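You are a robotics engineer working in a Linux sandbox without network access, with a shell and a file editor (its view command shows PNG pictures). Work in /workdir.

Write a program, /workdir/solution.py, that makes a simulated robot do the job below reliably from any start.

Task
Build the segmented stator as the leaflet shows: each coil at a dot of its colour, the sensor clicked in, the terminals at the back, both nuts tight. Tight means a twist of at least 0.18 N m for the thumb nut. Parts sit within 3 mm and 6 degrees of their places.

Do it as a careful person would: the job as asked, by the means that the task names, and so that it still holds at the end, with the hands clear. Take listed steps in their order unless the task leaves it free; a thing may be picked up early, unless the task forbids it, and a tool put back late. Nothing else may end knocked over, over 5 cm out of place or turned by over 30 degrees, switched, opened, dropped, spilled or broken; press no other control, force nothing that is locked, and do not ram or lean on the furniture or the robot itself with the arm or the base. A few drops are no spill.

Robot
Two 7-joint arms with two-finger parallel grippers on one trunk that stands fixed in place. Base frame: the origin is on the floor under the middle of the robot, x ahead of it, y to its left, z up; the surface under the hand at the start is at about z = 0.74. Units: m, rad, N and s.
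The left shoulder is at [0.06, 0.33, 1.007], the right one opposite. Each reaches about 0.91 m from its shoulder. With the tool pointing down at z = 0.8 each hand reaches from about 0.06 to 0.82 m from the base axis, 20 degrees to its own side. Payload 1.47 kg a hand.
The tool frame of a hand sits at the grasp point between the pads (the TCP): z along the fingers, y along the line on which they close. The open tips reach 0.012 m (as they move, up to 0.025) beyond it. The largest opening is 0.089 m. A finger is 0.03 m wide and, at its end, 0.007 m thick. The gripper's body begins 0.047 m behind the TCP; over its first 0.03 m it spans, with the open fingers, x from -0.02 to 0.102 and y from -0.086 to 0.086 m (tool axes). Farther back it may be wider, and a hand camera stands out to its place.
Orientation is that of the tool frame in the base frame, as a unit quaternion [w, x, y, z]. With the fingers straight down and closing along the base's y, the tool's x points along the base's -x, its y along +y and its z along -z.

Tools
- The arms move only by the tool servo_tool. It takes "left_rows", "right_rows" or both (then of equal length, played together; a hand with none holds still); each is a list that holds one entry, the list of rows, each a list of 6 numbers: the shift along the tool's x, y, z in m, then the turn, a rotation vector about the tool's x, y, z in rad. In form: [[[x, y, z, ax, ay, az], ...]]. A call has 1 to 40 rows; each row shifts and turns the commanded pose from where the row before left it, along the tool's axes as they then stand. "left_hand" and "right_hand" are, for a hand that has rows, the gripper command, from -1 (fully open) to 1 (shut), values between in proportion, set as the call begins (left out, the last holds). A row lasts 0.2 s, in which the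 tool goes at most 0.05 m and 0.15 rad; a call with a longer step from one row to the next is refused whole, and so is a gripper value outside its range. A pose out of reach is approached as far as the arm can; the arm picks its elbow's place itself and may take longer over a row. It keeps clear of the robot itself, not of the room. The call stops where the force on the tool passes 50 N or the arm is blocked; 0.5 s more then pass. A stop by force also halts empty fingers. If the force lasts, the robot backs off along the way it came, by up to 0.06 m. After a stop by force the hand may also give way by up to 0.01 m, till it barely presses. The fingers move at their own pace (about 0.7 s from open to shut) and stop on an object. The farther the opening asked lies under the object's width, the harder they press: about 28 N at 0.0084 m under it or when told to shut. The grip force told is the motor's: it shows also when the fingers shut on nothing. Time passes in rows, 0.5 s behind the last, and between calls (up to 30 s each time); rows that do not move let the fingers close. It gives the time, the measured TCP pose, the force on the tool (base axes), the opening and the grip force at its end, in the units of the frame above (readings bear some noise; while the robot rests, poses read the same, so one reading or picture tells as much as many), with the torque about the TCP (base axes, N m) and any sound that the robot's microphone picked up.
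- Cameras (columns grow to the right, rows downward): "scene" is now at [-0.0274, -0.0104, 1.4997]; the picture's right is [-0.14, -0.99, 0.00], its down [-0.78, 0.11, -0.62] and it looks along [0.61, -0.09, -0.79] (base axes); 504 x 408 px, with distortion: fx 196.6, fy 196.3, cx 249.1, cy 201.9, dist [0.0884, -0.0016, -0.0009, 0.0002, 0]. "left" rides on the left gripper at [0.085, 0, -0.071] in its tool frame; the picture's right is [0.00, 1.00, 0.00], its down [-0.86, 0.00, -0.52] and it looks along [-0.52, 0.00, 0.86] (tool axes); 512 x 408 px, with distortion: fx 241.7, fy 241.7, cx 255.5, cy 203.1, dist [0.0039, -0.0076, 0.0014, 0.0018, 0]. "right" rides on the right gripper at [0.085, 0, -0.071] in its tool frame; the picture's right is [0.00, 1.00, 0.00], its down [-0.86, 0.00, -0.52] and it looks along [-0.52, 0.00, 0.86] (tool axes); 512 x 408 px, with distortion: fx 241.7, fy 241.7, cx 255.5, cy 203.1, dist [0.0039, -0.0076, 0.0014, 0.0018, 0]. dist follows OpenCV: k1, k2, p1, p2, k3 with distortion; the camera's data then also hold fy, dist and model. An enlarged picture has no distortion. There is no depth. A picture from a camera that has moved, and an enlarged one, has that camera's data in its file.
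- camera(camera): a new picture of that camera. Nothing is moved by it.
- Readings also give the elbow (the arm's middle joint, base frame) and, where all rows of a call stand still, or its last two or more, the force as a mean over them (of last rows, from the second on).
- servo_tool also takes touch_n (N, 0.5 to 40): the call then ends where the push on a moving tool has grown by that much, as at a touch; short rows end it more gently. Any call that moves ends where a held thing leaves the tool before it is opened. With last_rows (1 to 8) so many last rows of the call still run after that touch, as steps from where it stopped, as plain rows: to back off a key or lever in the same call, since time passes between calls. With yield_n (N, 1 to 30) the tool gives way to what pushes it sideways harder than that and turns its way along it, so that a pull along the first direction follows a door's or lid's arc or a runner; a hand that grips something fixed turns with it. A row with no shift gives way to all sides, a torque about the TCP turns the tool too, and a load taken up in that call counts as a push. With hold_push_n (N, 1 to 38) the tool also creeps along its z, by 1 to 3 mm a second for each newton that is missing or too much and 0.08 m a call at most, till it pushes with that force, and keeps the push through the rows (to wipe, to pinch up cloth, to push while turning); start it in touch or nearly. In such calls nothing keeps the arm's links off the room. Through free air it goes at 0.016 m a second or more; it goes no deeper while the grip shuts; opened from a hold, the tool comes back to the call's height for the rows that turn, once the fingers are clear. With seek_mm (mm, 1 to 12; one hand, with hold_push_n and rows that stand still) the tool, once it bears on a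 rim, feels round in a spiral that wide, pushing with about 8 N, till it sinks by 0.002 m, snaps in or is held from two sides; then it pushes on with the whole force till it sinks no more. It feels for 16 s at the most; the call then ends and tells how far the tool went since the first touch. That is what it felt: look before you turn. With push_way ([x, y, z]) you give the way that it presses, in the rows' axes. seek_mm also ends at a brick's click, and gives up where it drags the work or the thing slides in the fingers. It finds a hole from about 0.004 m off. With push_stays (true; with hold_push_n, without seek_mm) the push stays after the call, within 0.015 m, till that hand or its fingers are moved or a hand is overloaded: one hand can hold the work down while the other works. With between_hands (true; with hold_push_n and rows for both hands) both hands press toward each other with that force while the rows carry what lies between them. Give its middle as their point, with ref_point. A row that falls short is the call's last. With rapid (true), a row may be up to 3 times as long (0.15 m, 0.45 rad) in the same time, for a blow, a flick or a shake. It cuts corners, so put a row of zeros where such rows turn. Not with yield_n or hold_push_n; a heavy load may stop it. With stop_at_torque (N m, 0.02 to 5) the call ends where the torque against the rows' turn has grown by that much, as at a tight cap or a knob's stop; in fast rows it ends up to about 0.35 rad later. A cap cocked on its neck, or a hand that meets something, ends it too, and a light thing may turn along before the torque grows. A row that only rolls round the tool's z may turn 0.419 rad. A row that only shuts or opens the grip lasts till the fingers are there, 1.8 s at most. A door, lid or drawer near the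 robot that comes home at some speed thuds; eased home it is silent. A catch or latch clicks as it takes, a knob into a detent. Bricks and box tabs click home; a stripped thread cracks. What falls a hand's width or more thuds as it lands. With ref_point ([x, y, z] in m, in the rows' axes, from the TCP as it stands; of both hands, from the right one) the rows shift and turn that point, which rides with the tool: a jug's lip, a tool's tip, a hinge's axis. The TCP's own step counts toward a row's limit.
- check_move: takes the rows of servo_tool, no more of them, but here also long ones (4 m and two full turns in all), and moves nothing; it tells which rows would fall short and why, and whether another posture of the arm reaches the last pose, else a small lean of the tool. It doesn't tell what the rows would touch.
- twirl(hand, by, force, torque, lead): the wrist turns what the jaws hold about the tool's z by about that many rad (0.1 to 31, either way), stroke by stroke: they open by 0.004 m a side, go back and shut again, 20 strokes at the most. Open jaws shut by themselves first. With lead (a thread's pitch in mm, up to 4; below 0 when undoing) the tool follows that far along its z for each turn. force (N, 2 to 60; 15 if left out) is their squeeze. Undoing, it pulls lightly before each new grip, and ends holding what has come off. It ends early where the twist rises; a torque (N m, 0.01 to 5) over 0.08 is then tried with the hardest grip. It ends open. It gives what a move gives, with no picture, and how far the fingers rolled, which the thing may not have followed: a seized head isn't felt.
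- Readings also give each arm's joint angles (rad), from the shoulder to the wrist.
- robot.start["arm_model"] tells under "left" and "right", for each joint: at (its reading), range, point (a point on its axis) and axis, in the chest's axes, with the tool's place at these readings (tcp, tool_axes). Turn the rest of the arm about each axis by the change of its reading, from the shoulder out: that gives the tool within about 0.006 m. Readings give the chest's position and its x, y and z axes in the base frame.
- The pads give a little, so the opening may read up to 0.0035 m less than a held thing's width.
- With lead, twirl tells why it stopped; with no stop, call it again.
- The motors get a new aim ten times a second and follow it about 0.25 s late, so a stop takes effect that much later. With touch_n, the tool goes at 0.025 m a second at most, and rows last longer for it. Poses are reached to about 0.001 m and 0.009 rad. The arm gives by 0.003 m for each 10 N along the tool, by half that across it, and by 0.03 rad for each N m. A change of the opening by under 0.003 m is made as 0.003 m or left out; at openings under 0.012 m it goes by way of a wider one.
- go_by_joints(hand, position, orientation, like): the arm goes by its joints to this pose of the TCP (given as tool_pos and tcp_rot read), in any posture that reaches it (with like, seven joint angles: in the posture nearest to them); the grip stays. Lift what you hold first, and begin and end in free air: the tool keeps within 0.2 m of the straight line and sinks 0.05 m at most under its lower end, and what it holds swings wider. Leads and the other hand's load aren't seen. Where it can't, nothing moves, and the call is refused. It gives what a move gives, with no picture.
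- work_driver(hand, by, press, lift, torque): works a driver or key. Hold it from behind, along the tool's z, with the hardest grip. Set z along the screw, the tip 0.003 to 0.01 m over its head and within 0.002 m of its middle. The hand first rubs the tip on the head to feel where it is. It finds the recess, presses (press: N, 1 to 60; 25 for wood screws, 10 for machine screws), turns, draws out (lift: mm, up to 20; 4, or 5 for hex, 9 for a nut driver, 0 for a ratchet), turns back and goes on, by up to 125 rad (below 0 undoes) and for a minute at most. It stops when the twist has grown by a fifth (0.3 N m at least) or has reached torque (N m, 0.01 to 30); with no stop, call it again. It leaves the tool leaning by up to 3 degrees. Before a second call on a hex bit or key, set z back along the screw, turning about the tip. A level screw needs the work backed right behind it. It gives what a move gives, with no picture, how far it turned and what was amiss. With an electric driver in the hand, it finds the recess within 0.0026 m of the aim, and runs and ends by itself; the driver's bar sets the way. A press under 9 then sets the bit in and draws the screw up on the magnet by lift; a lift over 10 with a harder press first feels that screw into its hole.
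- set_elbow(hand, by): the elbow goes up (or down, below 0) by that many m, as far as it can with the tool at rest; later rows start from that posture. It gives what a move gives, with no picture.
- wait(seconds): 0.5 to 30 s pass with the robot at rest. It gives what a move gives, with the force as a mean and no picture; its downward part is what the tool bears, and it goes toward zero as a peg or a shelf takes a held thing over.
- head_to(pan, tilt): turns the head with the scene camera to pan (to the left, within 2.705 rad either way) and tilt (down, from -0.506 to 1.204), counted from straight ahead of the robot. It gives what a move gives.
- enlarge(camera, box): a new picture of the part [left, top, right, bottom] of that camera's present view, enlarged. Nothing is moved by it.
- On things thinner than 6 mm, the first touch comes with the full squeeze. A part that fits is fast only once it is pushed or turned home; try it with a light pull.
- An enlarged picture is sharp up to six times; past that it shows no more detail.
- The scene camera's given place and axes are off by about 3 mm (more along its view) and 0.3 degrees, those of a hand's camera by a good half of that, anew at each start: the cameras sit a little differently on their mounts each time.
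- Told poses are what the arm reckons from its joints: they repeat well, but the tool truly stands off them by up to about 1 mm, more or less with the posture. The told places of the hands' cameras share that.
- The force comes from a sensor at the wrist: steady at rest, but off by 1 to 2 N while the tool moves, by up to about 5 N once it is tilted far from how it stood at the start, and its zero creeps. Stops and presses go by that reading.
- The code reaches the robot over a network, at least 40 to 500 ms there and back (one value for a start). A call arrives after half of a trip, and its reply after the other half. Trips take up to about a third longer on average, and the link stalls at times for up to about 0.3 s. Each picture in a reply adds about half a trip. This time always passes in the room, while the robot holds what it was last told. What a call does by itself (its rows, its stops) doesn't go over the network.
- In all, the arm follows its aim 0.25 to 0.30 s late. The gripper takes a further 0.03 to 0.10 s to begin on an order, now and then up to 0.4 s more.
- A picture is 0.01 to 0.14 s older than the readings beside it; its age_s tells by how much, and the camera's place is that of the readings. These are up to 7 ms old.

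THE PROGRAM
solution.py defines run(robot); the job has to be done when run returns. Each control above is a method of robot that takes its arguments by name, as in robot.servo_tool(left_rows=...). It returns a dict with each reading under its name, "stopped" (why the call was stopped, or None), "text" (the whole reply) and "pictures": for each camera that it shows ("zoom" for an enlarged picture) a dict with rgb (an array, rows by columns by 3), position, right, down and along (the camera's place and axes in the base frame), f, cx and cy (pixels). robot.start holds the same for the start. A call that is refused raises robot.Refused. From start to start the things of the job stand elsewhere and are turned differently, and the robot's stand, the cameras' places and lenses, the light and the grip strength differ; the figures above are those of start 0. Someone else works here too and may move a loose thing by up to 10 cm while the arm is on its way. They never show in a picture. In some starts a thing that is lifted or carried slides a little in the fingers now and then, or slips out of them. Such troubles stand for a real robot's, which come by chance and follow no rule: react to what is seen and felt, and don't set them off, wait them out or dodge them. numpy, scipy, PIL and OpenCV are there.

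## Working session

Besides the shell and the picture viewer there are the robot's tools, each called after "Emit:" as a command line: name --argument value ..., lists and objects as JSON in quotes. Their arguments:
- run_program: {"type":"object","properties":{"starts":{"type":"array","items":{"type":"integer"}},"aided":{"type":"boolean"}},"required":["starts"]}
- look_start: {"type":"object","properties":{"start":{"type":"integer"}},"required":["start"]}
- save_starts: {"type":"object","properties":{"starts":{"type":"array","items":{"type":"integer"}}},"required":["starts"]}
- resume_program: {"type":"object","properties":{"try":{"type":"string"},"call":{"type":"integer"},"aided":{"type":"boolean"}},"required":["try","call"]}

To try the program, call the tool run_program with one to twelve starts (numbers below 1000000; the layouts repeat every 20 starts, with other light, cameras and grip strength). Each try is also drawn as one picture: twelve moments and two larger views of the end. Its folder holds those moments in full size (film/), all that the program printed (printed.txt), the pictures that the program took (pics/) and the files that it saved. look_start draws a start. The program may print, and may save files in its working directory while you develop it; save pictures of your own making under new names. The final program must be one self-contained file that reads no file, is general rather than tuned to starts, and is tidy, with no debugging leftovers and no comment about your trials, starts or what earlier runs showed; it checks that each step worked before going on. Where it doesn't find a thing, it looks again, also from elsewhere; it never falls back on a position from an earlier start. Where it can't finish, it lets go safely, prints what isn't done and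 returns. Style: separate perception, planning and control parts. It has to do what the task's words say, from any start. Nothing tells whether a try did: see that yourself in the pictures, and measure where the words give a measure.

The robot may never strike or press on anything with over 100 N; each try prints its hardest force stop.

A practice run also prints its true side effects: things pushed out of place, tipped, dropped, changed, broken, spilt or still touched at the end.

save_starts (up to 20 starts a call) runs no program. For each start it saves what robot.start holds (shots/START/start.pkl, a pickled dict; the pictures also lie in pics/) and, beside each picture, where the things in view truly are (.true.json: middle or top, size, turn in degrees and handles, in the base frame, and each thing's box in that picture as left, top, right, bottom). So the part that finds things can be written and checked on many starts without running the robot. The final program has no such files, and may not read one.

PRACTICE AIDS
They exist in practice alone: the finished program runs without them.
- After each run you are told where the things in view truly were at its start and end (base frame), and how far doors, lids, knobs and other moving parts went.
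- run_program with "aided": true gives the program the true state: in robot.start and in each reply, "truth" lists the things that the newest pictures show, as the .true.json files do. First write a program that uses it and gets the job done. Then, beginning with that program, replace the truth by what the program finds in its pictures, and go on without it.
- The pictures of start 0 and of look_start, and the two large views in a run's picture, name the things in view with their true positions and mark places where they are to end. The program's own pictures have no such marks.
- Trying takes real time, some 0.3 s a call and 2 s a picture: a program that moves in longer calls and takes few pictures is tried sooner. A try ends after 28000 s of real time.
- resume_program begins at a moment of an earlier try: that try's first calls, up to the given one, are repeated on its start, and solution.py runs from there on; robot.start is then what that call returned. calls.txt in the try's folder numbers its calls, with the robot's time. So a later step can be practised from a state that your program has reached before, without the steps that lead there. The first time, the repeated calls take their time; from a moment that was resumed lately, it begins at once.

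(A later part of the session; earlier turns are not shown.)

```bash
cd /workdir && cat src/d_find.py
```

```text
def contrast(view, shape, paint, frame, shifts=np.zeros((1, 3))):
    """Of a pose's shifts, the one whose outline lies best on edges, with its score from 0 to 1."""
    _, pixels, across = outline(view, shape, frame, paint not in PAINTS)
    if len(pixels) < 12:
        return 0.0, frame
    thin = slice(None, None, 1 + len(pixels) // 250)
    offsets = view.project(frame[:3, 3] + shifts) - view.project(frame[:3, 3])
    middles, image = pixels[thin] + offsets[:, None], view.field(paint)
    reach = max(1.0, 0.8 * MM / view.pixel_size(frame[:3, 3]))
    drop = sample(image, middles - reach * across[thin]) - sample(image, middles + reach * across[thin])
    drop = drop if paint in PAINTS else norm(drop, axis=-1)
    scores = np.tanh(drop / 25).mean(axis=1)
    return scores.max(), shift(*shifts[scores.argmax()]) @ frame


def best_fit(views, kind, frames, shifts, slack, tries=3):
    """The best fit that grows from any of several guesses; the last view ranks them."""
    ranked = sorted((contrast(views[-1], kind.shape, kind.paint, frame, shifts) for frame in frames), key=lambda guess: -guess[0])
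    fits = [refine(views, kind.shape, kind.paint, frame, slack, 2 * MM) for _, frame in ranked[:tries]]
    return max(fits, key=lambda fit: fit.support * contrast(views[-1], kind.shape, kind.paint, fit.frame)[0])


def painted(rgb, paint):
    """Which of some colours are a paint."""
    hue, saturation, value = np.moveaxis(cv2.cvtColor(np.atleast_3d(np.float32(rgb)), cv2.COLOR_RGB2HSV), -1, 0)
    if paint == "black":
        return (value < 95) & (saturation < 0.35)
    if paint == "grey":
        return (value >= 95) & (saturation < 0.16)
    middle, spread, palest = HUES[paint]
    return (np.abs(wrap((hue - middle) * DEG)) < spread * DEG) & (saturation > palest) & (value > 40)


def commonest_paint(colours, paints, least=0.5):
    shares = {paint: painted(colours[None], paint).mean() for paint in paints}
    paint = max(shares, key=shares.get)
    return paint if shares[paint] > least else None


def dot_places(housing):
    return carry(housing, circle(DOT_RADIUS, 0, 12))


def find_housing(view, z, centre=None, half=0.39, step=1.5 * MM):
    """The housing by its ring of twelve dots, its yaw known up to a twelfth of a turn; or None."""
    plan = view.map(z, centre, half, step)
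    chroma = plan.rgb.max(axis=2) - plan.rgb.min(axis=2)
    spots = cv2.morphologyEx(chroma, cv2.MORPH_TOPHAT, np.ones((int(11 * MM / step),) * 2, np.uint8))
    spots = cv2.GaussianBlur(np.clip(spots / 40 - 0.3, 0, 1), (0, 0), 1.5 * MM / step)
    found = []
    for yaw in np.arange(-15, 15, 1.5) * DEG:
        points = carry(spin(z=yaw - 7.5 * DEG), circle(DOT_RADIUS, 0, 24))
        score = plan.filtered(spots, points, np.resize([-2.0, 2.0], 24))
        found += [(height, level(place, yaw)) for place, height in plan.peaks(score, 0.35, 0.05)[:1]]
    return max(found, key=lambda each: each[0])[1] if found else None


def face_back(views, housings):
    """The turn by whole slots that puts the sensor's socket at the front of the housing's frame."""
    def socket_score(view, frame):
        hole, boss = (view.colours(carry(frame, circle(radius, 0, 12, SOCKET))).mean(axis=1) for radius in (0.7 * MM, 5.5 * MM))
        return np.percentile(boss, 20) - hole.mean()
    turns = [spin(z=slots * 30 * DEG) for slots in range(-2, 3)]
    return max(turns, key=lambda turn: sum(socket_score(view, frame @ turn) for view, frame in zip(views, housings)))


def table_gains(view, housing):
    """The gains that give the bench round the housing its known colour."""
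    points = carry(housing, lathe(*[(radius, -RIM_HEIGHT) for radius in np.arange(0.125, 0.17, 0.005)], count=90))
    colours = sample(view.raw, view.project(points[view.shows(points)]))
    logs = np.log(colours + 5)
    tints = logs - 0.8 * logs.mean(axis=1, keepdims=True)
    alike = norm(tints[:, None] - tints[None], axis=-1) < 0.04
    warm = tints[:, 0] - tints[:, 2] > np.percentile(tints[:, 0] - tints[:, 2], 35)
    return TABLE_COLOUR / np.median(colours[alike[(alike.sum(axis=1) * warm).argmax()]], axis=0)


def read_dots(views, housings):
    """The colour of each slot's dot."""
    colours = [view.colours(dot_places(frame)[:, None] + circle(MM, 0, 6)) for view, frame in zip(views, housings)]
    dots = [commonest_paint(each, COILS, 0.25) for each in np.concatenate(colours, axis=1)]
    if any(dots.count(paint) != kind.count for paint, kind in COILS.items()):
        raise Trouble(f"the dots read as {dots}")
    return dots


def dot_pixels(view, housing, paints):
    """The slots whose dots a view shows whole, and the pixels of their middles."""
    found = {}
    for slot, (centre, paint) in enumerate(zip(dot_places(housing), paints)):
        border = centre + circle(DOT_SIZE, 0, 20)
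        if not view.shows(border).all():
            continue
        pixels, middle, size = view.project(border), view.project(centre), view.pixel_size(centre)
        across, offset = unit(pixels - middle), np.zeros(2)
        for reach in (2.5 * MM, 1.5 * MM, MM):
            gap, sharpness = find_edges(view, paint, pixels + offset, across, max(2.5, reach / size))
            terms, sharp = np.c_[across, np.ones(len(gap))], sharpness > 15
            change = np.linalg.lstsq(terms[sharp], gap[sharp], rcond=None)[0]
            offset += change[:2]
        if sharp.mean() > 0.9 and np.std(gap - terms @ change) * size < 0.25 * MM and abs(change[2]) * size < 0.6 * MM:
            found[slot] = middle + offset
    return found


def fit_housing(sightings, housing, slack, camera_slack=None):
    """Fits the housing's place and yaw, and with a slack for it the camera's mounting, to views of the dots.

    Gives the housing's pose, the camera's correction and the misfit that is left, in m.
    """
    def unpack(numbers):
        frame = level(housing[:3, 3] + numbers[:3], yaw_of(housing) + numbers[3])
        return frame, pose(numbers[4:7], numbers[7:]) if camera_slack is not None else np.eye(4)

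    def misfits(numbers):
        frame, correction = unpack(numbers)
        places = dot_places(frame)
        return np.concatenate([(view.project(places[slot], view.camera @ correction) - pixel) * view.pixel_size(places[slot])
                               for view, pixels in sightings for slot, pixel in pixels.items()])

    slacks = np.r_[slack, camera_slack if camera_slack is not None else []]

    def residuals(numbers):
        gaps = misfits(numbers) / (0.25 * MM)
        return np.r_[gaps / (1 + (gaps / 3) ** 2) ** 0.25, numbers / slacks]

    numbers = least_squares(residuals, np.zeros(len(slacks)), x_scale=np.minimum(slacks, 0.01)).x
    return *unpack(numbers), np.sqrt(np.mean(misfits(numbers) ** 2))


@dataclass(eq=False)
class Thing:
    """A loose part where it was last seen, and the grasps that have failed on it there."""
    kind: Kind
    frame: np.ndarray
    support: float
    failed: list = field(default_factory=list)

    @property
    def points(self):
        return carry(self.frame, self.kind.shape.points)


def upright_first(kind, frame):
    """A round thing's pose with its x as far up as it goes, the side from which it is gripped."""
    return frame @ spin(z=np.arctan2(frame[2, 1], frame[2, 0])) if kind.round else frame


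def turn_ring(view, kind, frame):
    """Turns a ring in its own plane until its ears lie on those in the view."""
    turns = [frame @ spin(z=yaw) for yaw in all_round(3 * DEG)]
    ears = Shape()
    ears.edges, ears.solids = kind.shape.edges[norm(kind.shape.edges[:, :2], axis=1) > RING_OUTER + MM], kind.shape.solids
    return max(turns, key=lambda turned: contrast(view, ears, kind.paint, turned)[0])


def sighted(views, kind, fit):
    """The thing that a fit shows. The sensor's body looks alike from both ends, so its pin tells which way it lies."""
    frame = fit.frame
    if kind is SENSOR and abs(frame[2, 2]) < 0.7:
        frame = max(frame, frame @ spin(x=np.pi), key=lambda each: sum(contrast(view, PIN, "colour", each)[0] for view in views))
    return Thing(kind, upright_first(kind, frame), fit.support)


def find_rings(view, table_z, kinds):
    """Rings by their two circles."""
    plan = view.map(table_z + 14 * MM)
    along_x, along_y = cv2.Sobel(plan.rgb, -1, 0, 1) / 8, cv2.Sobel(plan.rgb, -1, 1, 0) / 8
    doubled = np.sum((along_x + 1j * along_y) ** 2, axis=2)
    doubled /= np.abs(doubled) + 12
    parts = [cv2.GaussianBlur(np.float32(part), (0, 0), 1.2) for part in (doubled.real, doubled.imag)]
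    scores = []
    for radius in (RING_OUTER, RING_INNER):
        points = circle(radius, 0, 180)
        twice = 2 * np.arctan2(points[:, 1], points[:, 0])
        scores.append(plan.filtered(parts[0], points, np.cos(twice)) + plan.filtered(parts[1], points, np.sin(twice)))
    things = []
    slack = [0.01, 0.01, 0.01, 0.15, 0.15, 0.1]
    for place, _ in plan.peaks(np.minimum(*scores), 0.25, 0.06)[:8]:
        middle = place + circle((RING_OUTER + RING_INNER) / 2)
        seen = view.shows(middle)
        kind = RINGS.get(commonest_paint(view.colours(middle[seen]), RINGS)) if seen.mean() > 0.75 else None
        if kind in kinds:
            frame = refine([view], HOOP, kind.paint, level(place), slack, 5 * MM).frame
            fit = refine([view], kind.shape, kind.paint, turn_ring(view, kind, frame), slack, 2 * MM)
            things.append(Thing(kind, fit.frame, fit.support))
    return things


def find_small(view, kind, floor_z, rests, known):
    """Coils, nuts or the sensor by their paint, leaving out what belongs to things that are known."""
    plan = view.map(floor_z + carry(kind.resting(rests[0], (0, 0, 0), 0), kind.heart)[2])
    density = cv2.GaussianBlur(np.float32(painted(plan.rgb, kind.paint) & plan.seen), (0, 0), 4.5 * MM / plan.step)
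    span = np.arange(-8, 8.1, 1.0) * MM
    taken = [view.project(points) for points in known]
    things = []
    for place, _ in plan.peaks(density, 0.25, 0.02)[:24]:
        pixel, size = view.project(place), view.pixel_size(place)
        if any(norm(pixels - pixel, axis=1).min() * size < 4 * MM for pixels in taken):
            continue
        guesses = []
        for rest in rests:
            endless = kind.round and abs(rest[2, 2]) > 0.99
            for yaw in [0.0] if endless else all_round(15 * DEG):
                frame = kind.resting(rest, (0, 0, floor_z), yaw)
                heart = carry(frame, kind.heart)
                guesses.append(shift(*(view.on_level(pixel, heart[2]) - heart)) @ frame)
        fit = best_fit([view], kind, guesses, lattice(span, span, [0]), [5 * MM, 5 * MM, 2 * MM, 0.04, 0.04, 0.2])
        things.append(sighted([view], kind, fit))
        if fit.support > 0.6:
            taken.append(view.project(things[-1].points))
    return things


def locate(views, thing):
    """A thing's exact pose from close views, starting from where it was seen."""
    kind, frame = thing.kind, thing.frame
    span = np.arange(-5, 5.1, 0.7) * MM
    shifts = lattice(span, span, [0])
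    if kind in RINGS.values():
        return refine(views, kind.shape, kind.paint, frame, [0.01, 0.01, 0.01, 0.15, 0.15, 0.15], 5 * MM)
    turns = [frame[:3, :3]]
    fit = best_fit(views, kind, [frame], shifts, [5 * MM, 5 * MM, 2 * MM, 0.1, 0.1, 0.2])
    if fit.support > 0.75 and not kind.round:
        return fit
    if kind.round:
        turns += [(spin(z=yaw) @ rest)[:3, :3] for rest in kind.rests for yaw in all_round(30 * DEG)[:1 if abs(rest[2, 2]) > 0.99 else None]]
    pixel = views[-1].project(frame[:3, 3])
    guesses = [pose(views[-1].on_level(pixel, frame[2, 3] + rise), turn) for turn in turns for rise in (0, 4 * MM, -4 * MM, 8 * MM)]
    return max(fit, best_fit(views, kind, guesses, shifts, [5 * MM] * 3 + [0.2] * 3, 5), key=lambda each: each.support)


def locate_held(view, kind, expected):
    """A held thing's pose; it may have slid along the pads or turned between them."""
    fit = refine([view], kind.shape, kind.paint, expected, [1.5 * MM] * 3 + [0.02] * 3, 2 * MM)
    if fit.support > 0.7:
        return fit
    pads = view.tool @ shift(z=20 * MM)
    guesses = [pads @ spin(y=angle) @ inv(pads) @ expected for angle in np.arange(-30, 31, 3) * DEG]
    span = np.arange(-10, 10.1, 0.7) * MM
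    guesses = [shift(*view.tool[:3, 2] * slide) @ guess for guess in guesses for slide in (0, 4 * MM, 8 * MM)]
    other = best_fit([view], kind, guesses, span[:, None] * view.tool[:3, 0], [4 * MM] * 3 + [0.1] * 3)
    return other if other.support > fit.support + 0.05 else fit


def find_post(views, table_z, near):
    """The sensor's holder, a grey post with a dark hole, if it stands near a place."""
    scores = []
    for view in views:
        plan = view.map(table_z + POST_HEIGHT, near, 0.06, 0.5 * MM)
        grey = np.log(plan.rgb.min(axis=2) + 10)
        sectors = [plan.filtered(grey, circle(5 * MM, 0, 5, (0, 0), angle, angle + np.pi / 3)) for angle in all_round(np.pi / 3)]
        dark = np.log(plan.rgb.max(axis=2) + 10)
        scores.append(cv2.dilate(np.min(sectors, axis=0) - plan.filtered(dark, circle(MM, 0, 8)), np.ones((5, 5))))
    summits = plan.peaks(cv2.GaussianBlur(np.min(scores, axis=0), (0, 0), 2), 0.4, 0.02)
    return level(summits[0][0]) if summits else None


class Bench:
    """What is known of the bench: the housing, the parts in it, the loose things and the bare places."""

    def __init__(self):
        self.housing = None
        self.dots = []
        self.seated = []
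        self.things = []
        self.post = None
        self.cells = lattice(np.arange(0.1, 0.95, 0.005), np.arange(-0.9, 0.7, 0.005), [0]).reshape(170, 320, 3)
        self.bare = np.zeros(self.cells.shape[:2], bool)

    @property
    def table_z(self):
        return ROUGH_TABLE_Z if self.housing is None else self.housing[2, 3] - RIM_HEIGHT

    def fixed_points(self):
        parts = [carry(frame, kind.shape.points) for kind, frame in self.seated]
        return carry(self.housing, np.vstack([HOUSING.points] + parts))

    def obstacles(self, without=None):
        points = [self.fixed_points()] + [thing.points for thing in self.things if thing is not without]
        return np.vstack(points + ([] if self.post is None else [carry(self.post, POST.points)]))

    def loose(self, kind):
        return [thing for thing in self.things if thing.kind is kind]

    def missing(self, kind):
        return kind.count - len(self.loose(kind)) - sum(each is kind for each, _ in self.seated)

    def forget(self, thing):
        self.things = [each for each in self.things if each is not thing]

    def add(self, thing):
        """Keeps a sighting if it is good, in place of a poorer one of the same thing or of one too many."""
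        if thing.support < 0.55 or apart(thing.frame, self.housing) > 0.85:
            return
        rivals = [each for each in self.loose(thing.kind) if apart(each.frame, thing.frame) < 0.018]
        if not rivals and self.missing(thing.kind) <= 0:
            rivals = self.loose(thing.kind)
            if not rivals:
                return
        if rivals:
            weakest = min(rivals, key=lambda each: each.support)
            if weakest.support >= thing.support:
                return
            self.forget(weakest)
        self.things.append(thing)

    def search(self, view, kinds, fallen=False):
        """Adds the things of some kinds that a view shows; coils are looked for upright unless one has fallen."""
        rings = [kind for kind in kinds if kind in RINGS.values()]
        for thing in find_rings(view, self.table_z, rings) if rings else []:
            if apart(thing.frame, self.housing) > 0.02:
                self.add(thing)
        for kind in [kind for kind in kinds if kind not in rings]:
            built = self.fixed_points()
            known = [built[norm(built[:, :2] - self.housing[:2, 3], axis=1) < 0.062]]
            known += [thing.points for thing in self.things if thing.kind is not kind or fallen]
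            rests = kind.rests if fallen or kind.round else kind.rests[:1]
            for thing in find_small(view, kind, self.table_z + 3 * MM, rests, known):
                self.add(thing)

    def note_bare(self, view):
        places = (self.cells + self.table_z * UP).reshape(-1, 3)
        seen = view.shows(places, 4 * MM) & (norm(places[:, :2] - view.eye[:2], axis=1) < 0.35)
        shades = np.log((view.colours(places[seen][None])[0] + 5) / (TABLE_COLOUR + 5))
        self.bare.reshape(-1)[seen] = (np.ptp(shades, axis=1) < 0.12) & (np.abs(shades.mean(axis=1)) < 0.4)
```

```bash
cd /workdir && cat src/e_kin.py src/f_plan.py src/g_ctrl.py
```

```text
# =============================================================================
# Planning: reach, room for the hand, grasps and places to put things down
# =============================================================================

class Kinematics:
    """One arm's joints, from the model that the robot gives at the start."""

    def __init__(self, start, name):
        model = start["arm_model"][name]
        chest = pose(start["chest position"], np.array(start["chest axes"], float).T)
        self.rest = np.array(model["at"])
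        self.low, self.high = np.array(model["range"]).T
        self.points = carry(chest, model["point"])
        self.axes = unit(np.array(model["axis"]) @ chest[:3, :3].T)
        axes = Rotation.from_matrix(np.array(model["tool_axes"]).T).as_matrix()
        self.tool = chest @ pose(model["tcp"], axes)
        self.shoulder = self.points[0]

    def chain(self, joints):
        """The tool's pose, and each joint's point and axis."""
        frame, points, axes = np.eye(4), [], []
        for point, axis, change in zip(self.points, self.axes, joints - self.rest):
            points.append(carry(frame, point))
            axes.append(frame[:3, :3] @ axis)
            turn = cv2.Rodrigues(axis * change)[0]
            frame = frame @ pose(point - turn @ point, turn)
        return frame @ self.tool, np.array(points), np.array(axes)

    def solve(self, target):
        """Joints for a pose with the elbow up, or None if it is out of reach."""
        offset = target[:3, 3] - 0.2 * target[:3, 2] - self.shoulder
        if norm(offset) > 0.78:
            return None
        azimuth = np.arctan2(offset[1], offset[0]) * self.axes[0, 2]
        joints = np.array([azimuth, 0.2, 0.0, 1.9, 0.0, 1.0, 0.0])
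        roll = (inv(self.chain(joints)[0]) @ target)
        joints[6] = yaw_of(roll) * np.sign(self.axes[6] @ self.tool[:3, 2])
        free = [0, 1, 3, 4, 5, 6]
        for _ in range(40):
            tool, points, axes = self.chain(joints)
            error = np.r_[target[:3, 3] - tool[:3, 3], 0.3 * turn_of(target @ inv(tool))]
            if norm(error) < 2e-4:
                break
            jacobian = np.c_[np.cross(axes, tool[:3, 3] - points), 0.3 * axes].T[:, free]
            step = np.linalg.solve(jacobian.T @ jacobian + 2e-5 * np.eye(6), jacobian.T @ error)
            joints[free] += step * min(1.0, 0.5 / np.abs(step).max())
        else:
            return None
        joints[6] = wrap(joints[6])
        return joints if self.leeway(joints) > 0.03 else None

    def leeway(self, joints):
        """How far the joints are from their stops, and the elbow from being stretched."""
        return min((joints - self.low).min(), (self.high - joints).min(), (joints[3] - 0.3) / 3)

    def reaches(self, *targets, leeway=0.15):
        return all(joints is not None and self.leeway(joints) > leeway for joints in map(self.solve, targets))

    @staticmethod
    def nearest_yaws(tool):
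        """Yaws for a hand that points down, from that of a pose outward."""
        yaw = np.arctan2(-tool[0, 1], tool[1, 1])
        return yaw + np.array(sorted(np.arange(-150, 181, 30), key=abs)) * DEG

    def way_between(self, start, end):
        """Poses along a swing of the joints between two poses, at an evenly changing height."""
        first, last = self.solve(start), self.solve(end)
        if first is None or last is None:
            return [end]
        length = max(norm(end[:3, 3] - start[:3, 3]) / 0.032, np.abs(last - first)[[0, 4, 5, 6]].max() / 0.12)
        count = int(length) + 2
        steps = np.minimum(1, np.minimum(np.arange(1, count + 1), np.arange(count, 0, -1)) / 2)
        poses = []
        for share in (np.cumsum(steps) / steps.sum())[:-1]:
            frame = self.chain(first + share * (last - first))[0]
            frame[2, 3] = start[2, 3] + share * (end[2, 3] - start[2, 3])
            poses.append(frame)
        return poses + [end]


CRUISE = 115 * MM
RELEASE = 5 * MM


def clearance(tool, width, points):
    """About how far the hand at a pose keeps from some points."""
    local = carry(inv(tool), points)
    hand = hand_shape(round(width, 4))
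    local = local[np.all((local > hand.corners.min(axis=0) - 0.01) & (local < hand.corners.max(axis=0) + 0.01), axis=1)]
    if not len(local):
        return 0.01
    return min((local @ planes[:, :3].T + planes[:, 3]).max(axis=1).min() for planes in hand.solids)


def hand_bottom(tool, width):
    return carry(tool, hand_shape(round(width, 4)).corners)[:, 2].min()


def crowding(room):
    return max(0.0, 4 * MM - room) / (1.5 * MM)


@dataclass
class Seat:
    """The poses that a thing may end in, and three heights over them.

    At `entry` it first meets anything, up to `drop` it may be let go for want
    of room, and up to `proud` it may stop and still count as in.
    """
    frames: list
    entry: float = 0.0
    drop: float = 2 * MM
    proud: float = 3 * MM
    final: bool = True


@dataclass(eq=False)
class Held:
    """A thing in a hand."""
    kind: Kind
    in_tool: np.ndarray
    width: float


@dataclass
class Plan:
    """Which arm takes a thing how, and where it brings it."""
    arm: str
    grasp: Grasp
    opening: float
    seat: Seat
    cost: float


class Planner:
    def __init__(self, bench, kinematics):
        self.bench, self.kinematics = bench, kinematics

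    def cruising(self, tool, width, held=None):
        """The pose over a tool's pose in which the hand and its load pass over everything."""
        bottom = hand_bottom(tool, width)
        if held:
            bottom = min(bottom, held.kind.shape.lowest(tool @ held.in_tool))
        return raised(tool, max(0.0, self.bench.table_z + CRUISE - bottom))

    def passes_high(self, arm, joints, target, width):
        """Whether the hand stays over everything when the joints go evenly to a pose."""
        kinematics = self.kinematics[arm]
        last = kinematics.solve(target)
        return last is not None and all(hand_bottom(kinematics.chain(between)[0], width) > self.bench.table_z + CRUISE - 5 * MM
                                        for between in np.linspace(joints, last, 12))

    def picks(self, thing, without=None, fitting=False):
        """The grasps that have room at a thing where it lies, each with its opening and cost."""
        points = self.bench.obstacles(without or thing)
        points = points[norm(points - thing.frame[:3, 3], axis=1) < 0.3]
        for grasp in thing.kind.grasps:
            tool = thing.frame @ grasp.tool
            if fitting > grasp.fitting or tool[2, 2] > -0.5 or hand_bottom(tool, grasp.width) < self.bench.table_z + 0.6 * MM:
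                continue
            cost = grasp.cost + 4 * sum(norm(tool[:3, 3] - place) < 12 * MM for place in thing.failed)
            for spare, dislike in ((14 * MM, 0), (6 * MM, 1.5)):
                room = min(clearance(raised(tool, 2 * MM), grasp.width + spare, points), clearance(tool, grasp.width, points) + 2 * MM)
                if room > 2 * MM:
                    yield grasp, grasp.width + spare, cost + dislike + crowding(room)
                    break

    def release_height(self, tool, width, drop, points):
        """How far over a pose the hand has to let go for want of room, and its cost; or None."""
        for height in np.arange(0, drop + 0.1 * MM, 0.5 * MM):
            above = raised(tool, height)
            if hand_bottom(above, width) < self.bench.table_z + 0.6 * MM or clearance(above, width, points) < 0.7 * MM:
                continue
            room = clearance(raised(above, 3 * MM), width + RELEASE, points)
            if room > 1.5 * MM:
                return height, crowding(room) + height / (8 * MM)
        return None

    def placings(self, arm, held, seat, without=None, leeway=0.15):
        """The ways to bring a held thing to a seat: the thing's pose, the height to let go at, and the cost."""
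        points = self.bench.obstacles(without)
        points = points[norm(points - seat.frames[0][:3, 3], axis=1) < 0.3]
        for frame in seat.frames:
            tool = frame @ inv(held.in_tool)
            if tool[2, 2] < -0.5 and self.kinematics[arm].reaches(tool, self.cruising(tool, held.width, held), leeway=leeway):
                release = self.release_height(tool, held.width, seat.drop, points)
                if release:
                    yield frame, *release

    def direct(self, thing, seat, arms, picks):
        """The best plan that brings a thing to a seat in one grasp, or None; the first arm is liked best."""
        best = None
        for grasp, opening, cost in sorted(picks, key=lambda pick: pick[2]):
            tool = thing.frame @ grasp.tool
            held = Held(thing.kind, inv(grasp.tool), grasp.width)
            for order, arm in enumerate(arms if grasp.fitting or not seat.final else []):
                if best and cost + 2 * order >= best.cost - 0.2:
                    continue
                if self.kinematics[arm].reaches(tool, self.cruising(tool, opening)):
                    for _, _, more in self.placings(arm, held, seat, thing):
                        if best is None or cost + 2 * order + more < best.cost:
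                            best = Plan(arm, grasp, opening, seat, cost + 2 * order + more)
        return best

    def free_spots(self, kind, without=None):
        """Bare places of the bench with room for a thing and the fingers, those near the housing first."""
        bench = self.bench
        free = bench.bare.copy()
        cells = np.round((bench.obstacles(without)[:, :2] - bench.cells[0, 0, :2]) / 0.005).astype(int)
        free[tuple(cells[np.all((cells >= 0) & (cells < free.shape), axis=1)].T)] = False
        room = ndimage.distance_transform_edt(free) * 0.005
        size = norm(kind.shape.points, axis=1).max()
        cost = norm(bench.cells - bench.housing[:3, 3] * (1, 1, 0) + 0.1 * X, axis=2) - 3 * np.minimum(room, size + 0.03)
        cost[(room < size + 0.005) | (bench.cells[..., 0] > bench.housing[0, 3] + 0.1)] = np.inf
        spots = []
        while np.isfinite(cost).any() and len(spots) < 6:
            spots.append(bench.cells[np.unravel_index(cost.argmin(), cost.shape)] + bench.table_z * UP)
            cost[norm(bench.cells[..., :2] - spots[-1][:2], axis=2) < 0.07] = np.inf
        return spots

    def plan(self, thing, seat, arms):
        """A plan to a seat, or else to a bare place from which the next grasp can get there."""
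        picks = list(self.picks(thing))
        plan = self.direct(thing, seat, arms, picks)
        for spot in self.free_spots(thing.kind, thing) if picks and not plan else []:
            frames = [upright_first(thing.kind, thing.kind.resting(thing.kind.rests[0], spot, yaw)) for yaw in all_round(30 * DEG)]
            frames = [frame for frame in frames if self.goes_on(thing, frame, seat, arms)]
            plan = self.direct(thing, Seat(frames, final=False), arms, picks) if frames else None
            if plan:
                break
        return plan

    def goes_on(self, thing, frame, seat, arms):
        """Whether a thing that is put down at a pose can be taken from there to a seat."""
        moved = Thing(thing.kind, frame, thing.support)
        return self.direct(moved, seat, arms, self.picks(moved, thing, fitting=True)) is not None

    def viewpoints(self, arm, mount, point, distance, pitches):
        """Poses in reach from which a hand's camera looks at a point, the likeliest first."""
        kinematics = self.kinematics[arm]
        azimuth = np.arctan2(*(point - kinematics.shoulder)[1::-1])
        for pitch, turn in itertools.product(pitches, (1.6, -1.6, 0.7, -0.7, 2.4, -2.4, 3.1)):
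            tool = spin(z=azimuth + turn) @ DOWN @ spin(y=pitch)
            tool[:3, 3] = point - carry(tool @ mount, distance * UP)
            tool = raised(tool, max(0.0, self.bench.table_z + CRUISE + 0.015 - hand_bottom(tool, 0.088)))
            behind = self.bench.housing is not None and tool[0, 3] > self.bench.housing[0, 3] + 0.09
            if not behind and kinematics.reaches(tool):
                yield tool

    def calibration_poses(self, arm, mount, count):
        """Views of the housing that differ as much as the arm's reach allows."""
        point = self.bench.housing[:3, 3]
        poses = [tool for distance, pitches in ((0.19, (0.0, 0.3)), (0.27, (0.5, 0.0, -0.25)))
                 for tool in self.viewpoints(arm, mount, point, distance, pitches)]
        chosen = poses[:1]
        while 0 < len(chosen) < min(count, len(poses)):
            chosen.append(max(poses, key=lambda tool: min(norm(turn_of(inv(tool) @ each)) + 6 * abs(tool[2, 3] - each[2, 3]) for each in chosen)))
        return sorted(chosen, key=lambda tool: self.kinematics[arm].solve(tool)[6])


# =============================================================================
# Control: the link to the robot, and the moves and the camera of one arm
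# =============================================================================

WIDE_OPEN = 0.0888


class Link:
    """Calls the robot and keeps its newest readings."""

    def __init__(self, robot):
        self.robot = robot
        self.reading = dict(robot.start)

    def call(self, control, **arguments):
        try:
            reply = getattr(self.robot, control)(**arguments)
        except self.robot.Refused as refusal:
            raise Trouble(f"{control} was refused: {refusal}") from None
        self.reading.update(reply)
        return reply


class Arm:
    """`aim` is the pose last commanded, from which the robot counts its rows."""

    def __init__(self, link, name):
        self.link, self.name = link, name
        self.kinematics = Kinematics(link.reading, name)
        self.lens = link.reading["pictures"][name]
        self.mount = inv(self.pose) @ camera_pose(self.lens)
        self.correction, self.gains = np.eye(4), np.ones(3)
        self.housing = None
        self.aim = self.pose
        self.held = None

    def read(self, what):
        return np.array(self.link.reading[f"{self.name}_{what}"], float)

    @property
    def pose(self):
        return pose(self.read("tool_pos"), Rotation.from_quat(np.roll(self.read("tcp_rot"), -1)).as_matrix())

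    @property
    def width(self):
        return float(np.clip(self.read("width"), 0, WIDE_OPEN))

    def is_at(self, target, slack):
        return norm(self.pose[:3, 3] - target[:3, 3]) < slack and norm(turn_of(inv(self.pose) @ target)) < 10 * slack

    def rows_to(self, target, step):
        change = inv(self.aim) @ target
        turn = turn_of(change)
        count = int(max(1, np.ceil(norm(change[:3, 3]) / step), np.ceil(norm(turn) / 0.145)))
        rows = [np.r_[change[:3, 3] @ spin(*(turn * i / count))[:3, :3], turn] / count for i in range(count)]
        self.aim = target
        return [row.tolist() for row in rows]

    def move(self, *targets, step=0.03, width=None, rest=0, **options):
        """Goes straight from pose to pose, and gives why it stopped short, or None."""
        rows = [row for target in targets for row in self.rows_to(target, step)] + [[0.0] * 6] * rest
        if width is not None:
            options[f"{self.name}_hand"] = float(np.clip(1 - 2 * width / WIDE_OPEN, -1, 1))
        for first in range(0, len(rows), 40):
            reply = self.link.call("servo_tool", **{f"{self.name}_rows": [rows[first:first + 40]]}, **options)
            if reply["stopped"]:
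                self.aim = self.pose
                return reply["stopped"]
        return None

    def go(self, *targets, **options):
        """A move that has to arrive."""
        stopped = self.move(*targets, **options)
        if stopped:
            raise Trouble(f"the {self.name} hand was stopped: {stopped}")

    def set_fingers(self, width):
        self.move(width=width, rest=1)

    def feel(self, target, force):
        """Goes slowly toward a pose until something pushes back, and gives the height that is left."""
        self.move(target, step=4 * MM, touch_n=force)
        return self.pose[2, 3] - target[2, 3]

    def swing(self, target, width=None):
        """Goes through free air, rolling the wrist the way that it can."""
        self.go(*self.kinematics.way_between(self.aim, target), step=0.048, width=width)
        if not self.is_at(target, 1.5 * MM):
            log("late", (self.pose - target)[:3, 3] / MM)
            self.go(rest=2)
            log("then", (self.pose - target)[:3, 3] / MM)
        if not self.is_at(target, 5 * MM):
            raise Trouble(f"the {self.name} hand did not get to {target[:3, 3].round(3)}")

    def repose(self, target):
        """Goes by the joints, ending with the elbow up."""
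        joints = self.kinematics.solve(target)
        if joints is None:
            raise Trouble(f"the {self.name} hand can't reach {target[:3, 3].round(3)}")
        quaternion = np.roll(Rotation.from_matrix(target[:3, :3]).as_quat(), 1)
        reply = self.link.call("go_by_joints", hand=self.name, position=target[:3, 3].tolist(),
                               orientation=quaternion.tolist(), like=joints.tolist())
        self.aim = self.pose if reply["stopped"] else target

    def look(self, points=None, margin=0.0):
        """An enlarged picture that takes in some points, or all that the camera sees."""
        middle = np.array([self.lens["cx"], self.lens["cy"]])
        limit = np.array(self.lens["rgb"].shape[1::-1]) - 4
        low, high = np.array([4, 4]), limit
        if points is not None:
            local = carry(inv(self.pose @ self.mount), points)
            depth = np.maximum(local[:, 2:], 0.03)
            pixels, spare = middle + self.lens["f"] * local[:, :2] / depth, self.lens["f"] * margin / depth
            low, high = np.clip((pixels - spare).min(axis=0), 4, limit), np.clip((pixels + spare).max(axis=0), 4, limit)
            half = np.minimum(max(45, *((high - low) / (2, 1.6))) * np.array([1, 0.8]), (limit - 4) / 2)
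            centre = np.clip((low + high) / 2, 4 + half, limit - half)
            low, high = centre - half, centre + half
        reply = self.link.call("enlarge", camera=self.name, box=[int(round(side)) for side in (*low, *high)])
        return View(reply["pictures"]["zoom"], self.mount, self.width, self.correction, self.gains)
```

```bash
cd /workdir && cat src/h_job.py; cat dev.py
```

```text
# =============================================================================
# The job
# =============================================================================

PARKS = {"left": level((0.25, 0.66, 1.08), -0.3) @ DOWN, "right": level((0.25, -0.66, 1.08), 0.3) @ DOWN}
ALL_KINDS = [*RINGS.values(), *COILS.values(), SENSOR, NUT]


class Builder:
    def __init__(self, robot):
        self.link = Link(robot)
        self.arms = {name: Arm(self.link, name) for name in ("right", "left")}
        self.bench = Bench()
        self.planner = Planner(self.bench, {name: arm.kinematics for name, arm in self.arms.items()})
        self.arm = self.arms["right"]

    # ----- getting about

    def arm_names(self):
        return sorted(self.arms, key=lambda name: name != self.arm.name)

    def rise(self):
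        """Lifts the hand, and what it holds, straight up over everything."""
        arm = self.arm
        above = self.planner.cruising(arm.aim, arm.width, arm.held)
        if above[2, 3] > arm.aim[2, 3] + 2 * MM:
            arm.go(above)

    def go_to(self, target, width=None):
        """Rises and goes to a pose in free air: an empty hand far by the joints, else at an even height."""
        arm = self.arm
        self.rise()
        far = norm(target[:3, 3] - arm.aim[:3, 3]) > 0.1 or norm(turn_of(inv(arm.aim) @ target)) > 0.6
        if far and not arm.held and self.planner.passes_high(arm.name, arm.read("joint angles"), target, arm.width):
            arm.repose(target)
            if width is not None and abs(width - arm.width) > 3 * MM:
                arm.set_fingers(width)
        else:
            arm.swing(target, width)

    def use(self, name):
        """Makes an arm the one at work, with the other one out of its way."""
        if self.arm.name != name:
            self.go_to(PARKS[self.arm.name], WIDE_OPEN)
            self.arm = self.arms[name]
        if self.arm.housing is not None:
            self.bench.housing = self.arm.housing

    def overlook(self, point, distance=0.3, choice=0):
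        """A wide view of a point from over it, by whichever arm gets there; or None."""
        for pitches in ((0.54, 0.25), (0.0, -0.3)):
            for name in self.arm_names():
                arm = self.arms[name]
                poses = list(self.planner.viewpoints(name, arm.mount, point, distance, pitches))
                if poses and (arm.housing is not None or name == self.arm.name):
                    self.use(name)
                    self.go_to(poses[choice % len(poses)], WIDE_OPEN)
                    return arm.look()
        return None

    # ----- getting to know the bench

    def find_the_housing(self):
        rim_z = ROUGH_TABLE_Z + RIM_HEIGHT
        for choice, x, y in itertools.product(range(2), (0.52, 0.36, 0.68), (-0.12, -0.4, 0.15)):
            view = self.overlook(np.array([x, y, rim_z]), 0.32, choice)
            self.bench.housing = view and find_housing(view, rim_z)
            if self.bench.housing is not None:
                return
        raise Trouble("the housing was not found")

    def touch_housing(self):
        """The rim's height by a light touch on the mandrel, or None if that is out of reach."""
        arm, top = self.arm, carry(self.bench.housing, MANDREL_TOP * UP)
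        for yaw in arm.kinematics.nearest_yaws(arm.aim):
            tool = level(top + finger_reach(0) * UP, yaw) @ DOWN
            if arm.kinematics.reaches(tool, self.planner.cruising(tool, 0)):
                self.go_to(self.planner.cruising(tool, 0), 0)
                arm.go(raised(tool, 12 * MM))
                left = arm.feel(raised(tool, -8 * MM), 3)
                return self.bench.housing[2, 3] + left - 8 * MM if left > MM else None
        return None

    def calibrate(self):
        """Finds the housing as the arm at work reckons it, and how its camera sits and sees colours."""
        arm, bench = self.arm, self.bench
        views, rough = [], []
        for tool in self.planner.calibration_poses(arm.name, arm.mount, 6):
            self.go_to(tool, WIDE_OPEN)
            view = arm.look(carry(bench.housing, circle(0.075)), 0.01)
            frame = find_housing(view, bench.housing[2, 3], bench.housing[:3, 3], 0.085, 0.7 * MM)
            if frame is not None:
                views.append(view)
                rough.append(level(frame[:3, 3], yaw_of(bench.housing) + wrap(12 * (yaw_of(frame) - yaw_of(bench.housing))) / 12))
        if len(views) < 2:
            raise Trouble(f"the {arm.name} camera did not see the housing's dots")
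        arm.gains = table_gains(arm.look(), bench.housing)
        for view in views:
            view.correct(np.eye(4), arm.gains)
        if not bench.dots:
            back = face_back(views, rough)
            rough = [frame @ back for frame in rough]
            bench.dots = read_dots(views, rough)
        sightings = [(view, dot_pixels(view, frame, bench.dots)) for view, frame in zip(views, rough)]
        bench.housing = level(np.r_[np.mean(rough, axis=0)[:2, 3], bench.housing[2, 3]], yaw_of(rough[0]))
        rim_z = self.touch_housing()
        start = raised(bench.housing, 0 if rim_z is None else rim_z - bench.housing[2, 3])
        slack = [0.01, 0.01, 1.0 * MM if rim_z is None else 0.1 * MM, 0.1]
        arm.housing, arm.correction, misfit = fit_housing(sightings, start, slack, [1.5 * MM] * 3 + [0.003] * 3)
        log("cal", arm.name, arm.housing[:3, 3], yaw_of(arm.housing) / DEG, rim_z, arm.correction[:3, 3] / MM, turn_of(arm.correction) / DEG, arm.gains, misfit / MM, [len(p) for _, p in sightings], bench.dots)
        if misfit > 1.0 * MM:
            raise Trouble(f"the {arm.name} camera's views of the housing don't agree")
        bench.housing = arm.housing

    def survey(self, offsets, kinds):
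        for offset in offsets:
            view = self.overlook(carry(self.bench.housing, (*offset, -RIM_HEIGHT)))
            if view:
                self.bench.note_bare(view)
                self.bench.search(view, kinds)

    def prepare(self):
        self.arms["left"].repose(PARKS["left"])
        self.arms["right"].repose(level((0.36, -0.2, 1.06), -0.6) @ DOWN)
        self.find_the_housing()
        self.calibrate()
        self.survey([(0.0, -0.25), (0.0, -0.5), (-0.17, -0.5), (-0.17, -0.25), (-0.17, 0.0)], ALL_KINDS)
        self.use("left")
        self.calibrate()
        self.survey([(0.0, 0.22), (-0.16, 0.26)], ALL_KINDS)
        for t in self.bench.things: log(t.kind.name, t.frame, t.support)

    def find(self, kind, near=None):
        """Looks for a thing of a kind until one more is known: round a place first, then all over the bench."""
        bench = self.bench
        known = len(bench.loose(kind))
        points = [] if near is None else [(near + (x, y, 0)) for x, y in ((0, 0), (0, 0.12), (0, -0.12), (-0.1, 0), (0.1, 0))]
        points += [carry(bench.housing, (x, y, 0)) for y in (0.3, 0.05, -0.2, -0.45) for x in (-0.2, 0.02)]
        for choice, point in enumerate(points):
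            view = self.overlook(np.r_[point[:2], bench.table_z], 0.27, choice % 3)
            if view:
                bench.note_bare(view)
                bench.search(view, [kind], fallen=True)
            if len(bench.loose(kind)) > known:
                return
        raise Trouble(f"no {kind.name} was found")

    # ----- taking a thing and putting it down

    def choose(self, things, seat):
        for thing in things:
            plan = self.planner.plan(thing, seat, self.arm_names())
            if plan:
                return thing, plan
        raise Trouble(f"no hand has room to take the {things[0].kind.name}")

    def inspect(self, thing, plan):
        """Looks at a thing from beside and from over its grasp; tells whether it is still there."""
        arm, bench = self.arm, self.bench
        over = self.planner.cruising(thing.frame @ plan.grasp.tool, plan.opening)
        inward = unit((arm.kinematics.shoulder - over[:3, 3]) * (1, 1, 0))
        asides = [shift(*(0.07 * carry(spin(z=turn), inward) + 0.01 * UP)) @ over for turn in (0, 1.6, -1.6, 3.1)]
        views = []
        for tool in [tool for tool in asides if arm.kinematics.reaches(tool)][:1] + [over]:
            self.go_to(tool, plan.opening if tool is over else None)
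            views.append(arm.look(thing.points, 0.02))
        fit = locate(views, thing)
        log("seen", thing.kind.name, fit.frame, fit.support, (fit.frame[:3, 3] - thing.frame[:3, 3]) / MM)
        thing.frame, thing.support = sighted(views, thing.kind, fit).frame, fit.support
        if thing.kind.round:
            post = find_post(views, bench.table_z, thing.frame[:3, 3])
            log("post", post)
            bench.post = bench.post if post is None else post
        return fit.support > 0.5

    def grip(self, thing, plan):
        arm, kind = self.arm, thing.kind
        tool = thing.frame @ plan.grasp.tool
        self.go_to(self.planner.cruising(tool, plan.opening), plan.opening)
        arm.go(raised(tool, max(0.015, self.bench.table_z + 0.066 - hand_bottom(tool, plan.opening))))
        left = arm.feel(tool, 4)
        thing.failed.append(tool[:3, 3])
        if left > 2.5 * MM:
            raise Trouble(f"the fingers met something {left / MM:.0f} mm over their place at the {kind.name}")
        if left > 0.6 * MM:
            arm.go(raised(arm.aim, 0.5 * MM))
        arm.set_fingers(0)
        log("grip", kind.name, arm.name, plan.grasp.cost, plan.cost, "left", left / MM, "width", arm.width / MM, arm.read("wrist_force"), arm.read("joint angles"))
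        if not -4.5 * MM < arm.width - plan.grasp.width < 2.5 * MM:
            width = arm.width
            arm.set_fingers(plan.opening)
            raise Trouble(f"the fingers closed to {width / MM:.0f} mm at the {kind.name}")
        in_tool = inv(arm.pose) @ thing.frame
        in_tool[1, 3] = inv(plan.grasp.tool)[1, 3]
        arm.held = Held(kind, in_tool, plan.grasp.width)
        self.bench.forget(thing)
        arm.go(raised(arm.aim, 8 * MM), self.planner.cruising(arm.aim, arm.width, arm.held))

    def pick(self, kind, seat):
        """Takes a loose thing of a kind, and gives the seat that it can be brought to in this grasp."""
        if not self.bench.loose(kind):
            self.find(kind)
        things = sorted(self.bench.loose(kind), key=lambda thing: len(thing.failed) + apart(thing.frame, self.bench.housing))
        thing, plan = self.choose(things, seat)
        self.use(plan.arm)
        was = thing.frame[:3, 3]
        if not self.inspect(thing, plan):
            self.bench.forget(thing)
            self.find(kind, was)
            raise Trouble(f"the {kind.name} was no longer where it had been")
        thing, plan = self.choose([thing], seat)
        self.use(plan.arm)
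        self.grip(thing, plan)
        return plan.seat

    def placing(self, seat):
        """The best pose for the held thing in a seat, and the height over it to let go at."""
        arm = self.arm
        roll = arm.read("joint angles")[6]
        ways = [(cost + 0.2 * abs(arm.kinematics.solve(frame @ inv(arm.held.in_tool))[6] - roll), height, frame)
                for frame, height, cost in self.planner.placings(arm.name, arm.held, seat, leeway=0.03)]
        if not ways:
            raise Trouble(f"the {arm.held.kind.name} can't be put in place as it is held")
        _, height, frame = min(ways, key=lambda way: way[0])
        return frame, height

    def sight(self, final):
        """Measures how the thing sits in the hand, and gives the shift of the housing as seen from here."""
        arm, bench, held = self.arm, self.bench, self.arm.held
        points = carry(arm.pose @ held.in_tool, held.kind.shape.points)
        view = arm.look(np.vstack([points, dot_places(bench.housing)]) if final else points, 0.008)
        fit = locate_held(view, held.kind, view.tool @ held.in_tool)
        change = inv(view.tool) @ fit.frame @ inv(held.in_tool)
        log("held", fit.support, ((inv(view.tool) @ fit.frame)[:3, 3] - held.in_tool[:3, 3]) / MM, turn_of(change) / DEG, arm.width / MM, arm.read("joint angles"))
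        if fit.support < 0.4:
            raise Trouble(f"the {held.kind.name} is not seen between the fingers")
        held.in_tool = inv(view.tool) @ fit.frame
        pixels = dot_pixels(view, bench.housing, bench.dots) if final else {}
        if len(pixels) < 3:
            return np.eye(4)
        seen, _, misfit = fit_housing([(view, pixels)], bench.housing, [0.6 * MM, 0.6 * MM, 0.3 * MM, 0.004])
        log("dots", len(pixels), (seen - bench.housing)[:3, 3] / MM, (yaw_of(seen) - yaw_of(bench.housing)) / DEG, misfit / MM)
        return seen @ inv(bench.housing) if misfit < 0.5 * MM else np.eye(4)

    def put(self, seat):
        """Lowers the held thing into a seat, and gives its pose there."""
        arm, held = self.arm, self.arm.held
        frame, height = self.placing(seat)
        tool = frame @ inv(held.in_tool)
        self.go_to(self.planner.cruising(tool, held.width, held))
        arm.go(raised(tool, seat.entry + 12 * MM))
        offset = self.sight(seat.final)
        frame, height = self.placing(seat)
        for x, y in ((0, 0), (1, 0), (-1, 0), (0, 1), (0, -1)):
            tool = offset @ frame @ shift(0.8 * MM * x, 0.8 * MM * y) @ inv(held.in_tool)
            arm.go(raised(tool, seat.entry + 4 * MM))
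            log("entry", (carry(arm.pose @ held.in_tool, -0.026 * UP) - carry(arm.aim @ held.in_tool, -0.026 * UP)) / MM)
            left = arm.feel(raised(tool, height - (0.0 if height else 1.0 * MM)), 5)
            log("put", (x, y), "height", height / MM, "left", left / MM, arm.read("wrist_force"), (arm.pose - tool)[:2, 3] / MM)
            if left < seat.proud:
                break
        else:
            raise Trouble(f"the {held.kind.name} stops {left / MM:.0f} mm short of its place")
        return frame

    def let_go(self):
        self.arm.set_fingers(self.arm.held.width + RELEASE)
        self.arm.held = None

    def install(self, kind, seat):
        """Brings a thing of a kind to a seat, by way of the bench if need be."""
        for _ in range(6):
            target = self.pick(kind, seat())
            frame = self.put(seat() if target.final else target)
            if target.final:
                self.bench.seated.append((kind, inv(self.bench.housing) @ frame))
                return frame
            self.let_go()
            self.bench.things.append(Thing(kind, frame, 1.0))
        raise Trouble(f"the {kind.name} is not in place")

    def press(self, point, force, beyond):
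        """Presses down on a point with the shut fingers, and gives how far over it they ended."""
        arm = self.arm
        points = self.bench.obstacles()
        points = points[points[:, 2] > point[2] + MM]
        tools = [level(point + finger_reach(0) * UP, yaw) @ DOWN for yaw in arm.kinematics.nearest_yaws(arm.aim)]
        tool = next(tool for tool in tools if arm.kinematics.reaches(tool) and clearance(tool, 0, points) > 2 * MM)
        above = raised(tool, 18 * MM)
        arm.go(raised(arm.aim, max(0, above[2, 3] - arm.aim[2, 3]) + 5 * MM))
        if norm(turn_of(inv(arm.aim) @ tool)) > 0.1:
            self.go_to(self.planner.cruising(tool, 0), 0)
        arm.go(above, width=0, rest=2)
        left = arm.feel(raised(tool, -beyond), force) - beyond
        log("press", left / MM, arm.read("wrist_force"), self.link.reading["text"][:0])
        return left

    # ----- the leaflet's steps

    def seat(self, in_housing, yaws=(0.0,), **heights):
        return lambda: Seat([self.bench.housing @ in_housing @ spin(z=yaw) for yaw in yaws], **heights)

    def fit_coil(self, slot):
        in_housing = spin(z=SLOT_ANGLES[slot]) @ shift(COIL_RADIUS, 0, SLOT_FLOOR + COIL_HALF)
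        frame = self.install(COILS[self.bench.dots[slot]], self.seat(in_housing, entry=2 * COIL_HALF, drop=11 * MM))
        self.let_go()
        self.press(carry(frame, COIL_HALF * UP), 8, 4 * MM)

    def fit_sensor(self):
        seat = self.seat(level(SOCKET + SENSOR_HALF * UP), all_round(30 * DEG), entry=SENSOR_TIP - SENSOR_HALF, drop=6 * MM, proud=8 * MM)
        frame = self.install(SENSOR, seat)
        self.let_go()
        self.press(carry(frame, SENSOR_HALF * UP), 30, 6 * MM)

    def fit_ring(self, colour):
        top = SLOT_FLOOR + 2 * COIL_HALF + RING_THICKNESS * (1 + list(RINGS).index(colour))
        yaws = [0.0] if colour in TERMINALS else [0.0, np.pi]
        self.install(RINGS[colour], self.seat(shift(z=top), yaws, entry=STUD_TOP - top + RING_THICKNESS))
        self.let_go()

    def fit_nut(self, side):
        seat = self.seat(shift(0, side * STUD_RADIUS, STUD_TOP + NUT_FOOT - 4 * MM), all_round(30 * DEG), entry=6 * MM, drop=0, proud=10 * MM)
        self.install(NUT, seat)
        arm = self.arm
        for _ in range(6):
            reply = self.link.call("twirl", hand=arm.name, by=31, force=15, torque=0.25, lead=1.0)
            log("twirl", arm.pose, reply["stopped"], reply["text"].split("head pan")[1])
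            if reply["stopped"]:
                break
        arm.aim, arm.held = arm.pose, None


def run(robot):
    builder = Builder(robot)
    builder.prepare()
import glob,pickle,time,json,sys
exec(''.join(open(f).read() for f in sorted(glob.glob('/workdir/src/*.py'))+['/workdir/devtail.py']))
np.set_printoptions(precision=4, suppress=True, linewidth=170)
_s=pickle.load(open('/workdir/shots/0/start.pkl','rb'))
MOUNT0=inv(pose(_s['right_tool_pos'],DOWN[:3,:3]))@camera_pose(_s['pictures']['right'])
eR=np.load('/workdir/my/eR.npy'); eL=np.load('/workdir/my/eL.npy')
CR=pose(eR[5:8],eR[8:11]); CL=pose(eL[5:8],eL[8:11]); H0=level(eR[:3],eR[3])
KINDS={k.name:k for k in ALL_KINDS}
def V(p,c=np.eye(4),w=0.0888,g=1.0):
    if isinstance(p,str): p=pickle.load(open('/workdir/runs/'+p+'.pkl','rb'))
    return View(p,MOUNT0,w,c,g)
def RV(run,i):
    d=pickle.load(open(sorted(glob.glob('/workdir/runs/*%s'%run))[-1]+'/v%d.pkl'%i,'rb'))
    v=View(d['pic'],d['mount'],d['width'],d['correction'],d['gains']); v.d=d; return v
def draw(v,items=(),scale=1.0,crop=None,creases=False,text=None):
    """items: (shape,frame) or point arrays"""
    im=cv2.resize(np.clip(v.rgb[...,::-1],0,255).astype(np.uint8),None,fx=scale,fy=scale,interpolation=cv2.INTER_CUBIC)
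    allp=[]
    for it in items:
        px=outline(v,it[0],it[1],creases)[1] if isinstance(it,tuple) else v.project(np.atleast_2d(it))
        for u in px: cv2.circle(im,tuple(np.round(((u+0.5)*scale-0.5)*16).astype(int).tolist()),8,(0,255,0),-1,cv2.LINE_AA,4)
        allp.append(px)
    if crop:
        c=((np.vstack(allp).min(0)+np.vstack(allp).max(0))/2+0.5)*scale if len(allp) and len(np.vstack(allp)) else np.array(im.shape[1::-1])/2
        im=cv2.getRectSubPix(im,(crop,crop),tuple(np.round(c).tolist()))
    if text is not None: cv2.putText(im,str(text),(4,16),0,0.55,(255,0,255),2)
    return im
def sheet(ims,cols,name='/workdir/my/a.png'):
    h=max(i.shape[0] for i in ims); w=max(i.shape[1] for i in ims)
    ims=[cv2.copyMakeBorder(i,0,h-i.shape[0],0,w-i.shape[1],0) for i in ims]
    while len(ims)%cols: ims.append(ims[0]*0)
    cv2.imwrite(name,np.vstack([np.hstack(ims[i:i+cols]) for i in range(0,len(ims),cols)]))
def show(f): return _fmt(f.frame), round(float(f.support),2)
fmt=_fmt
```

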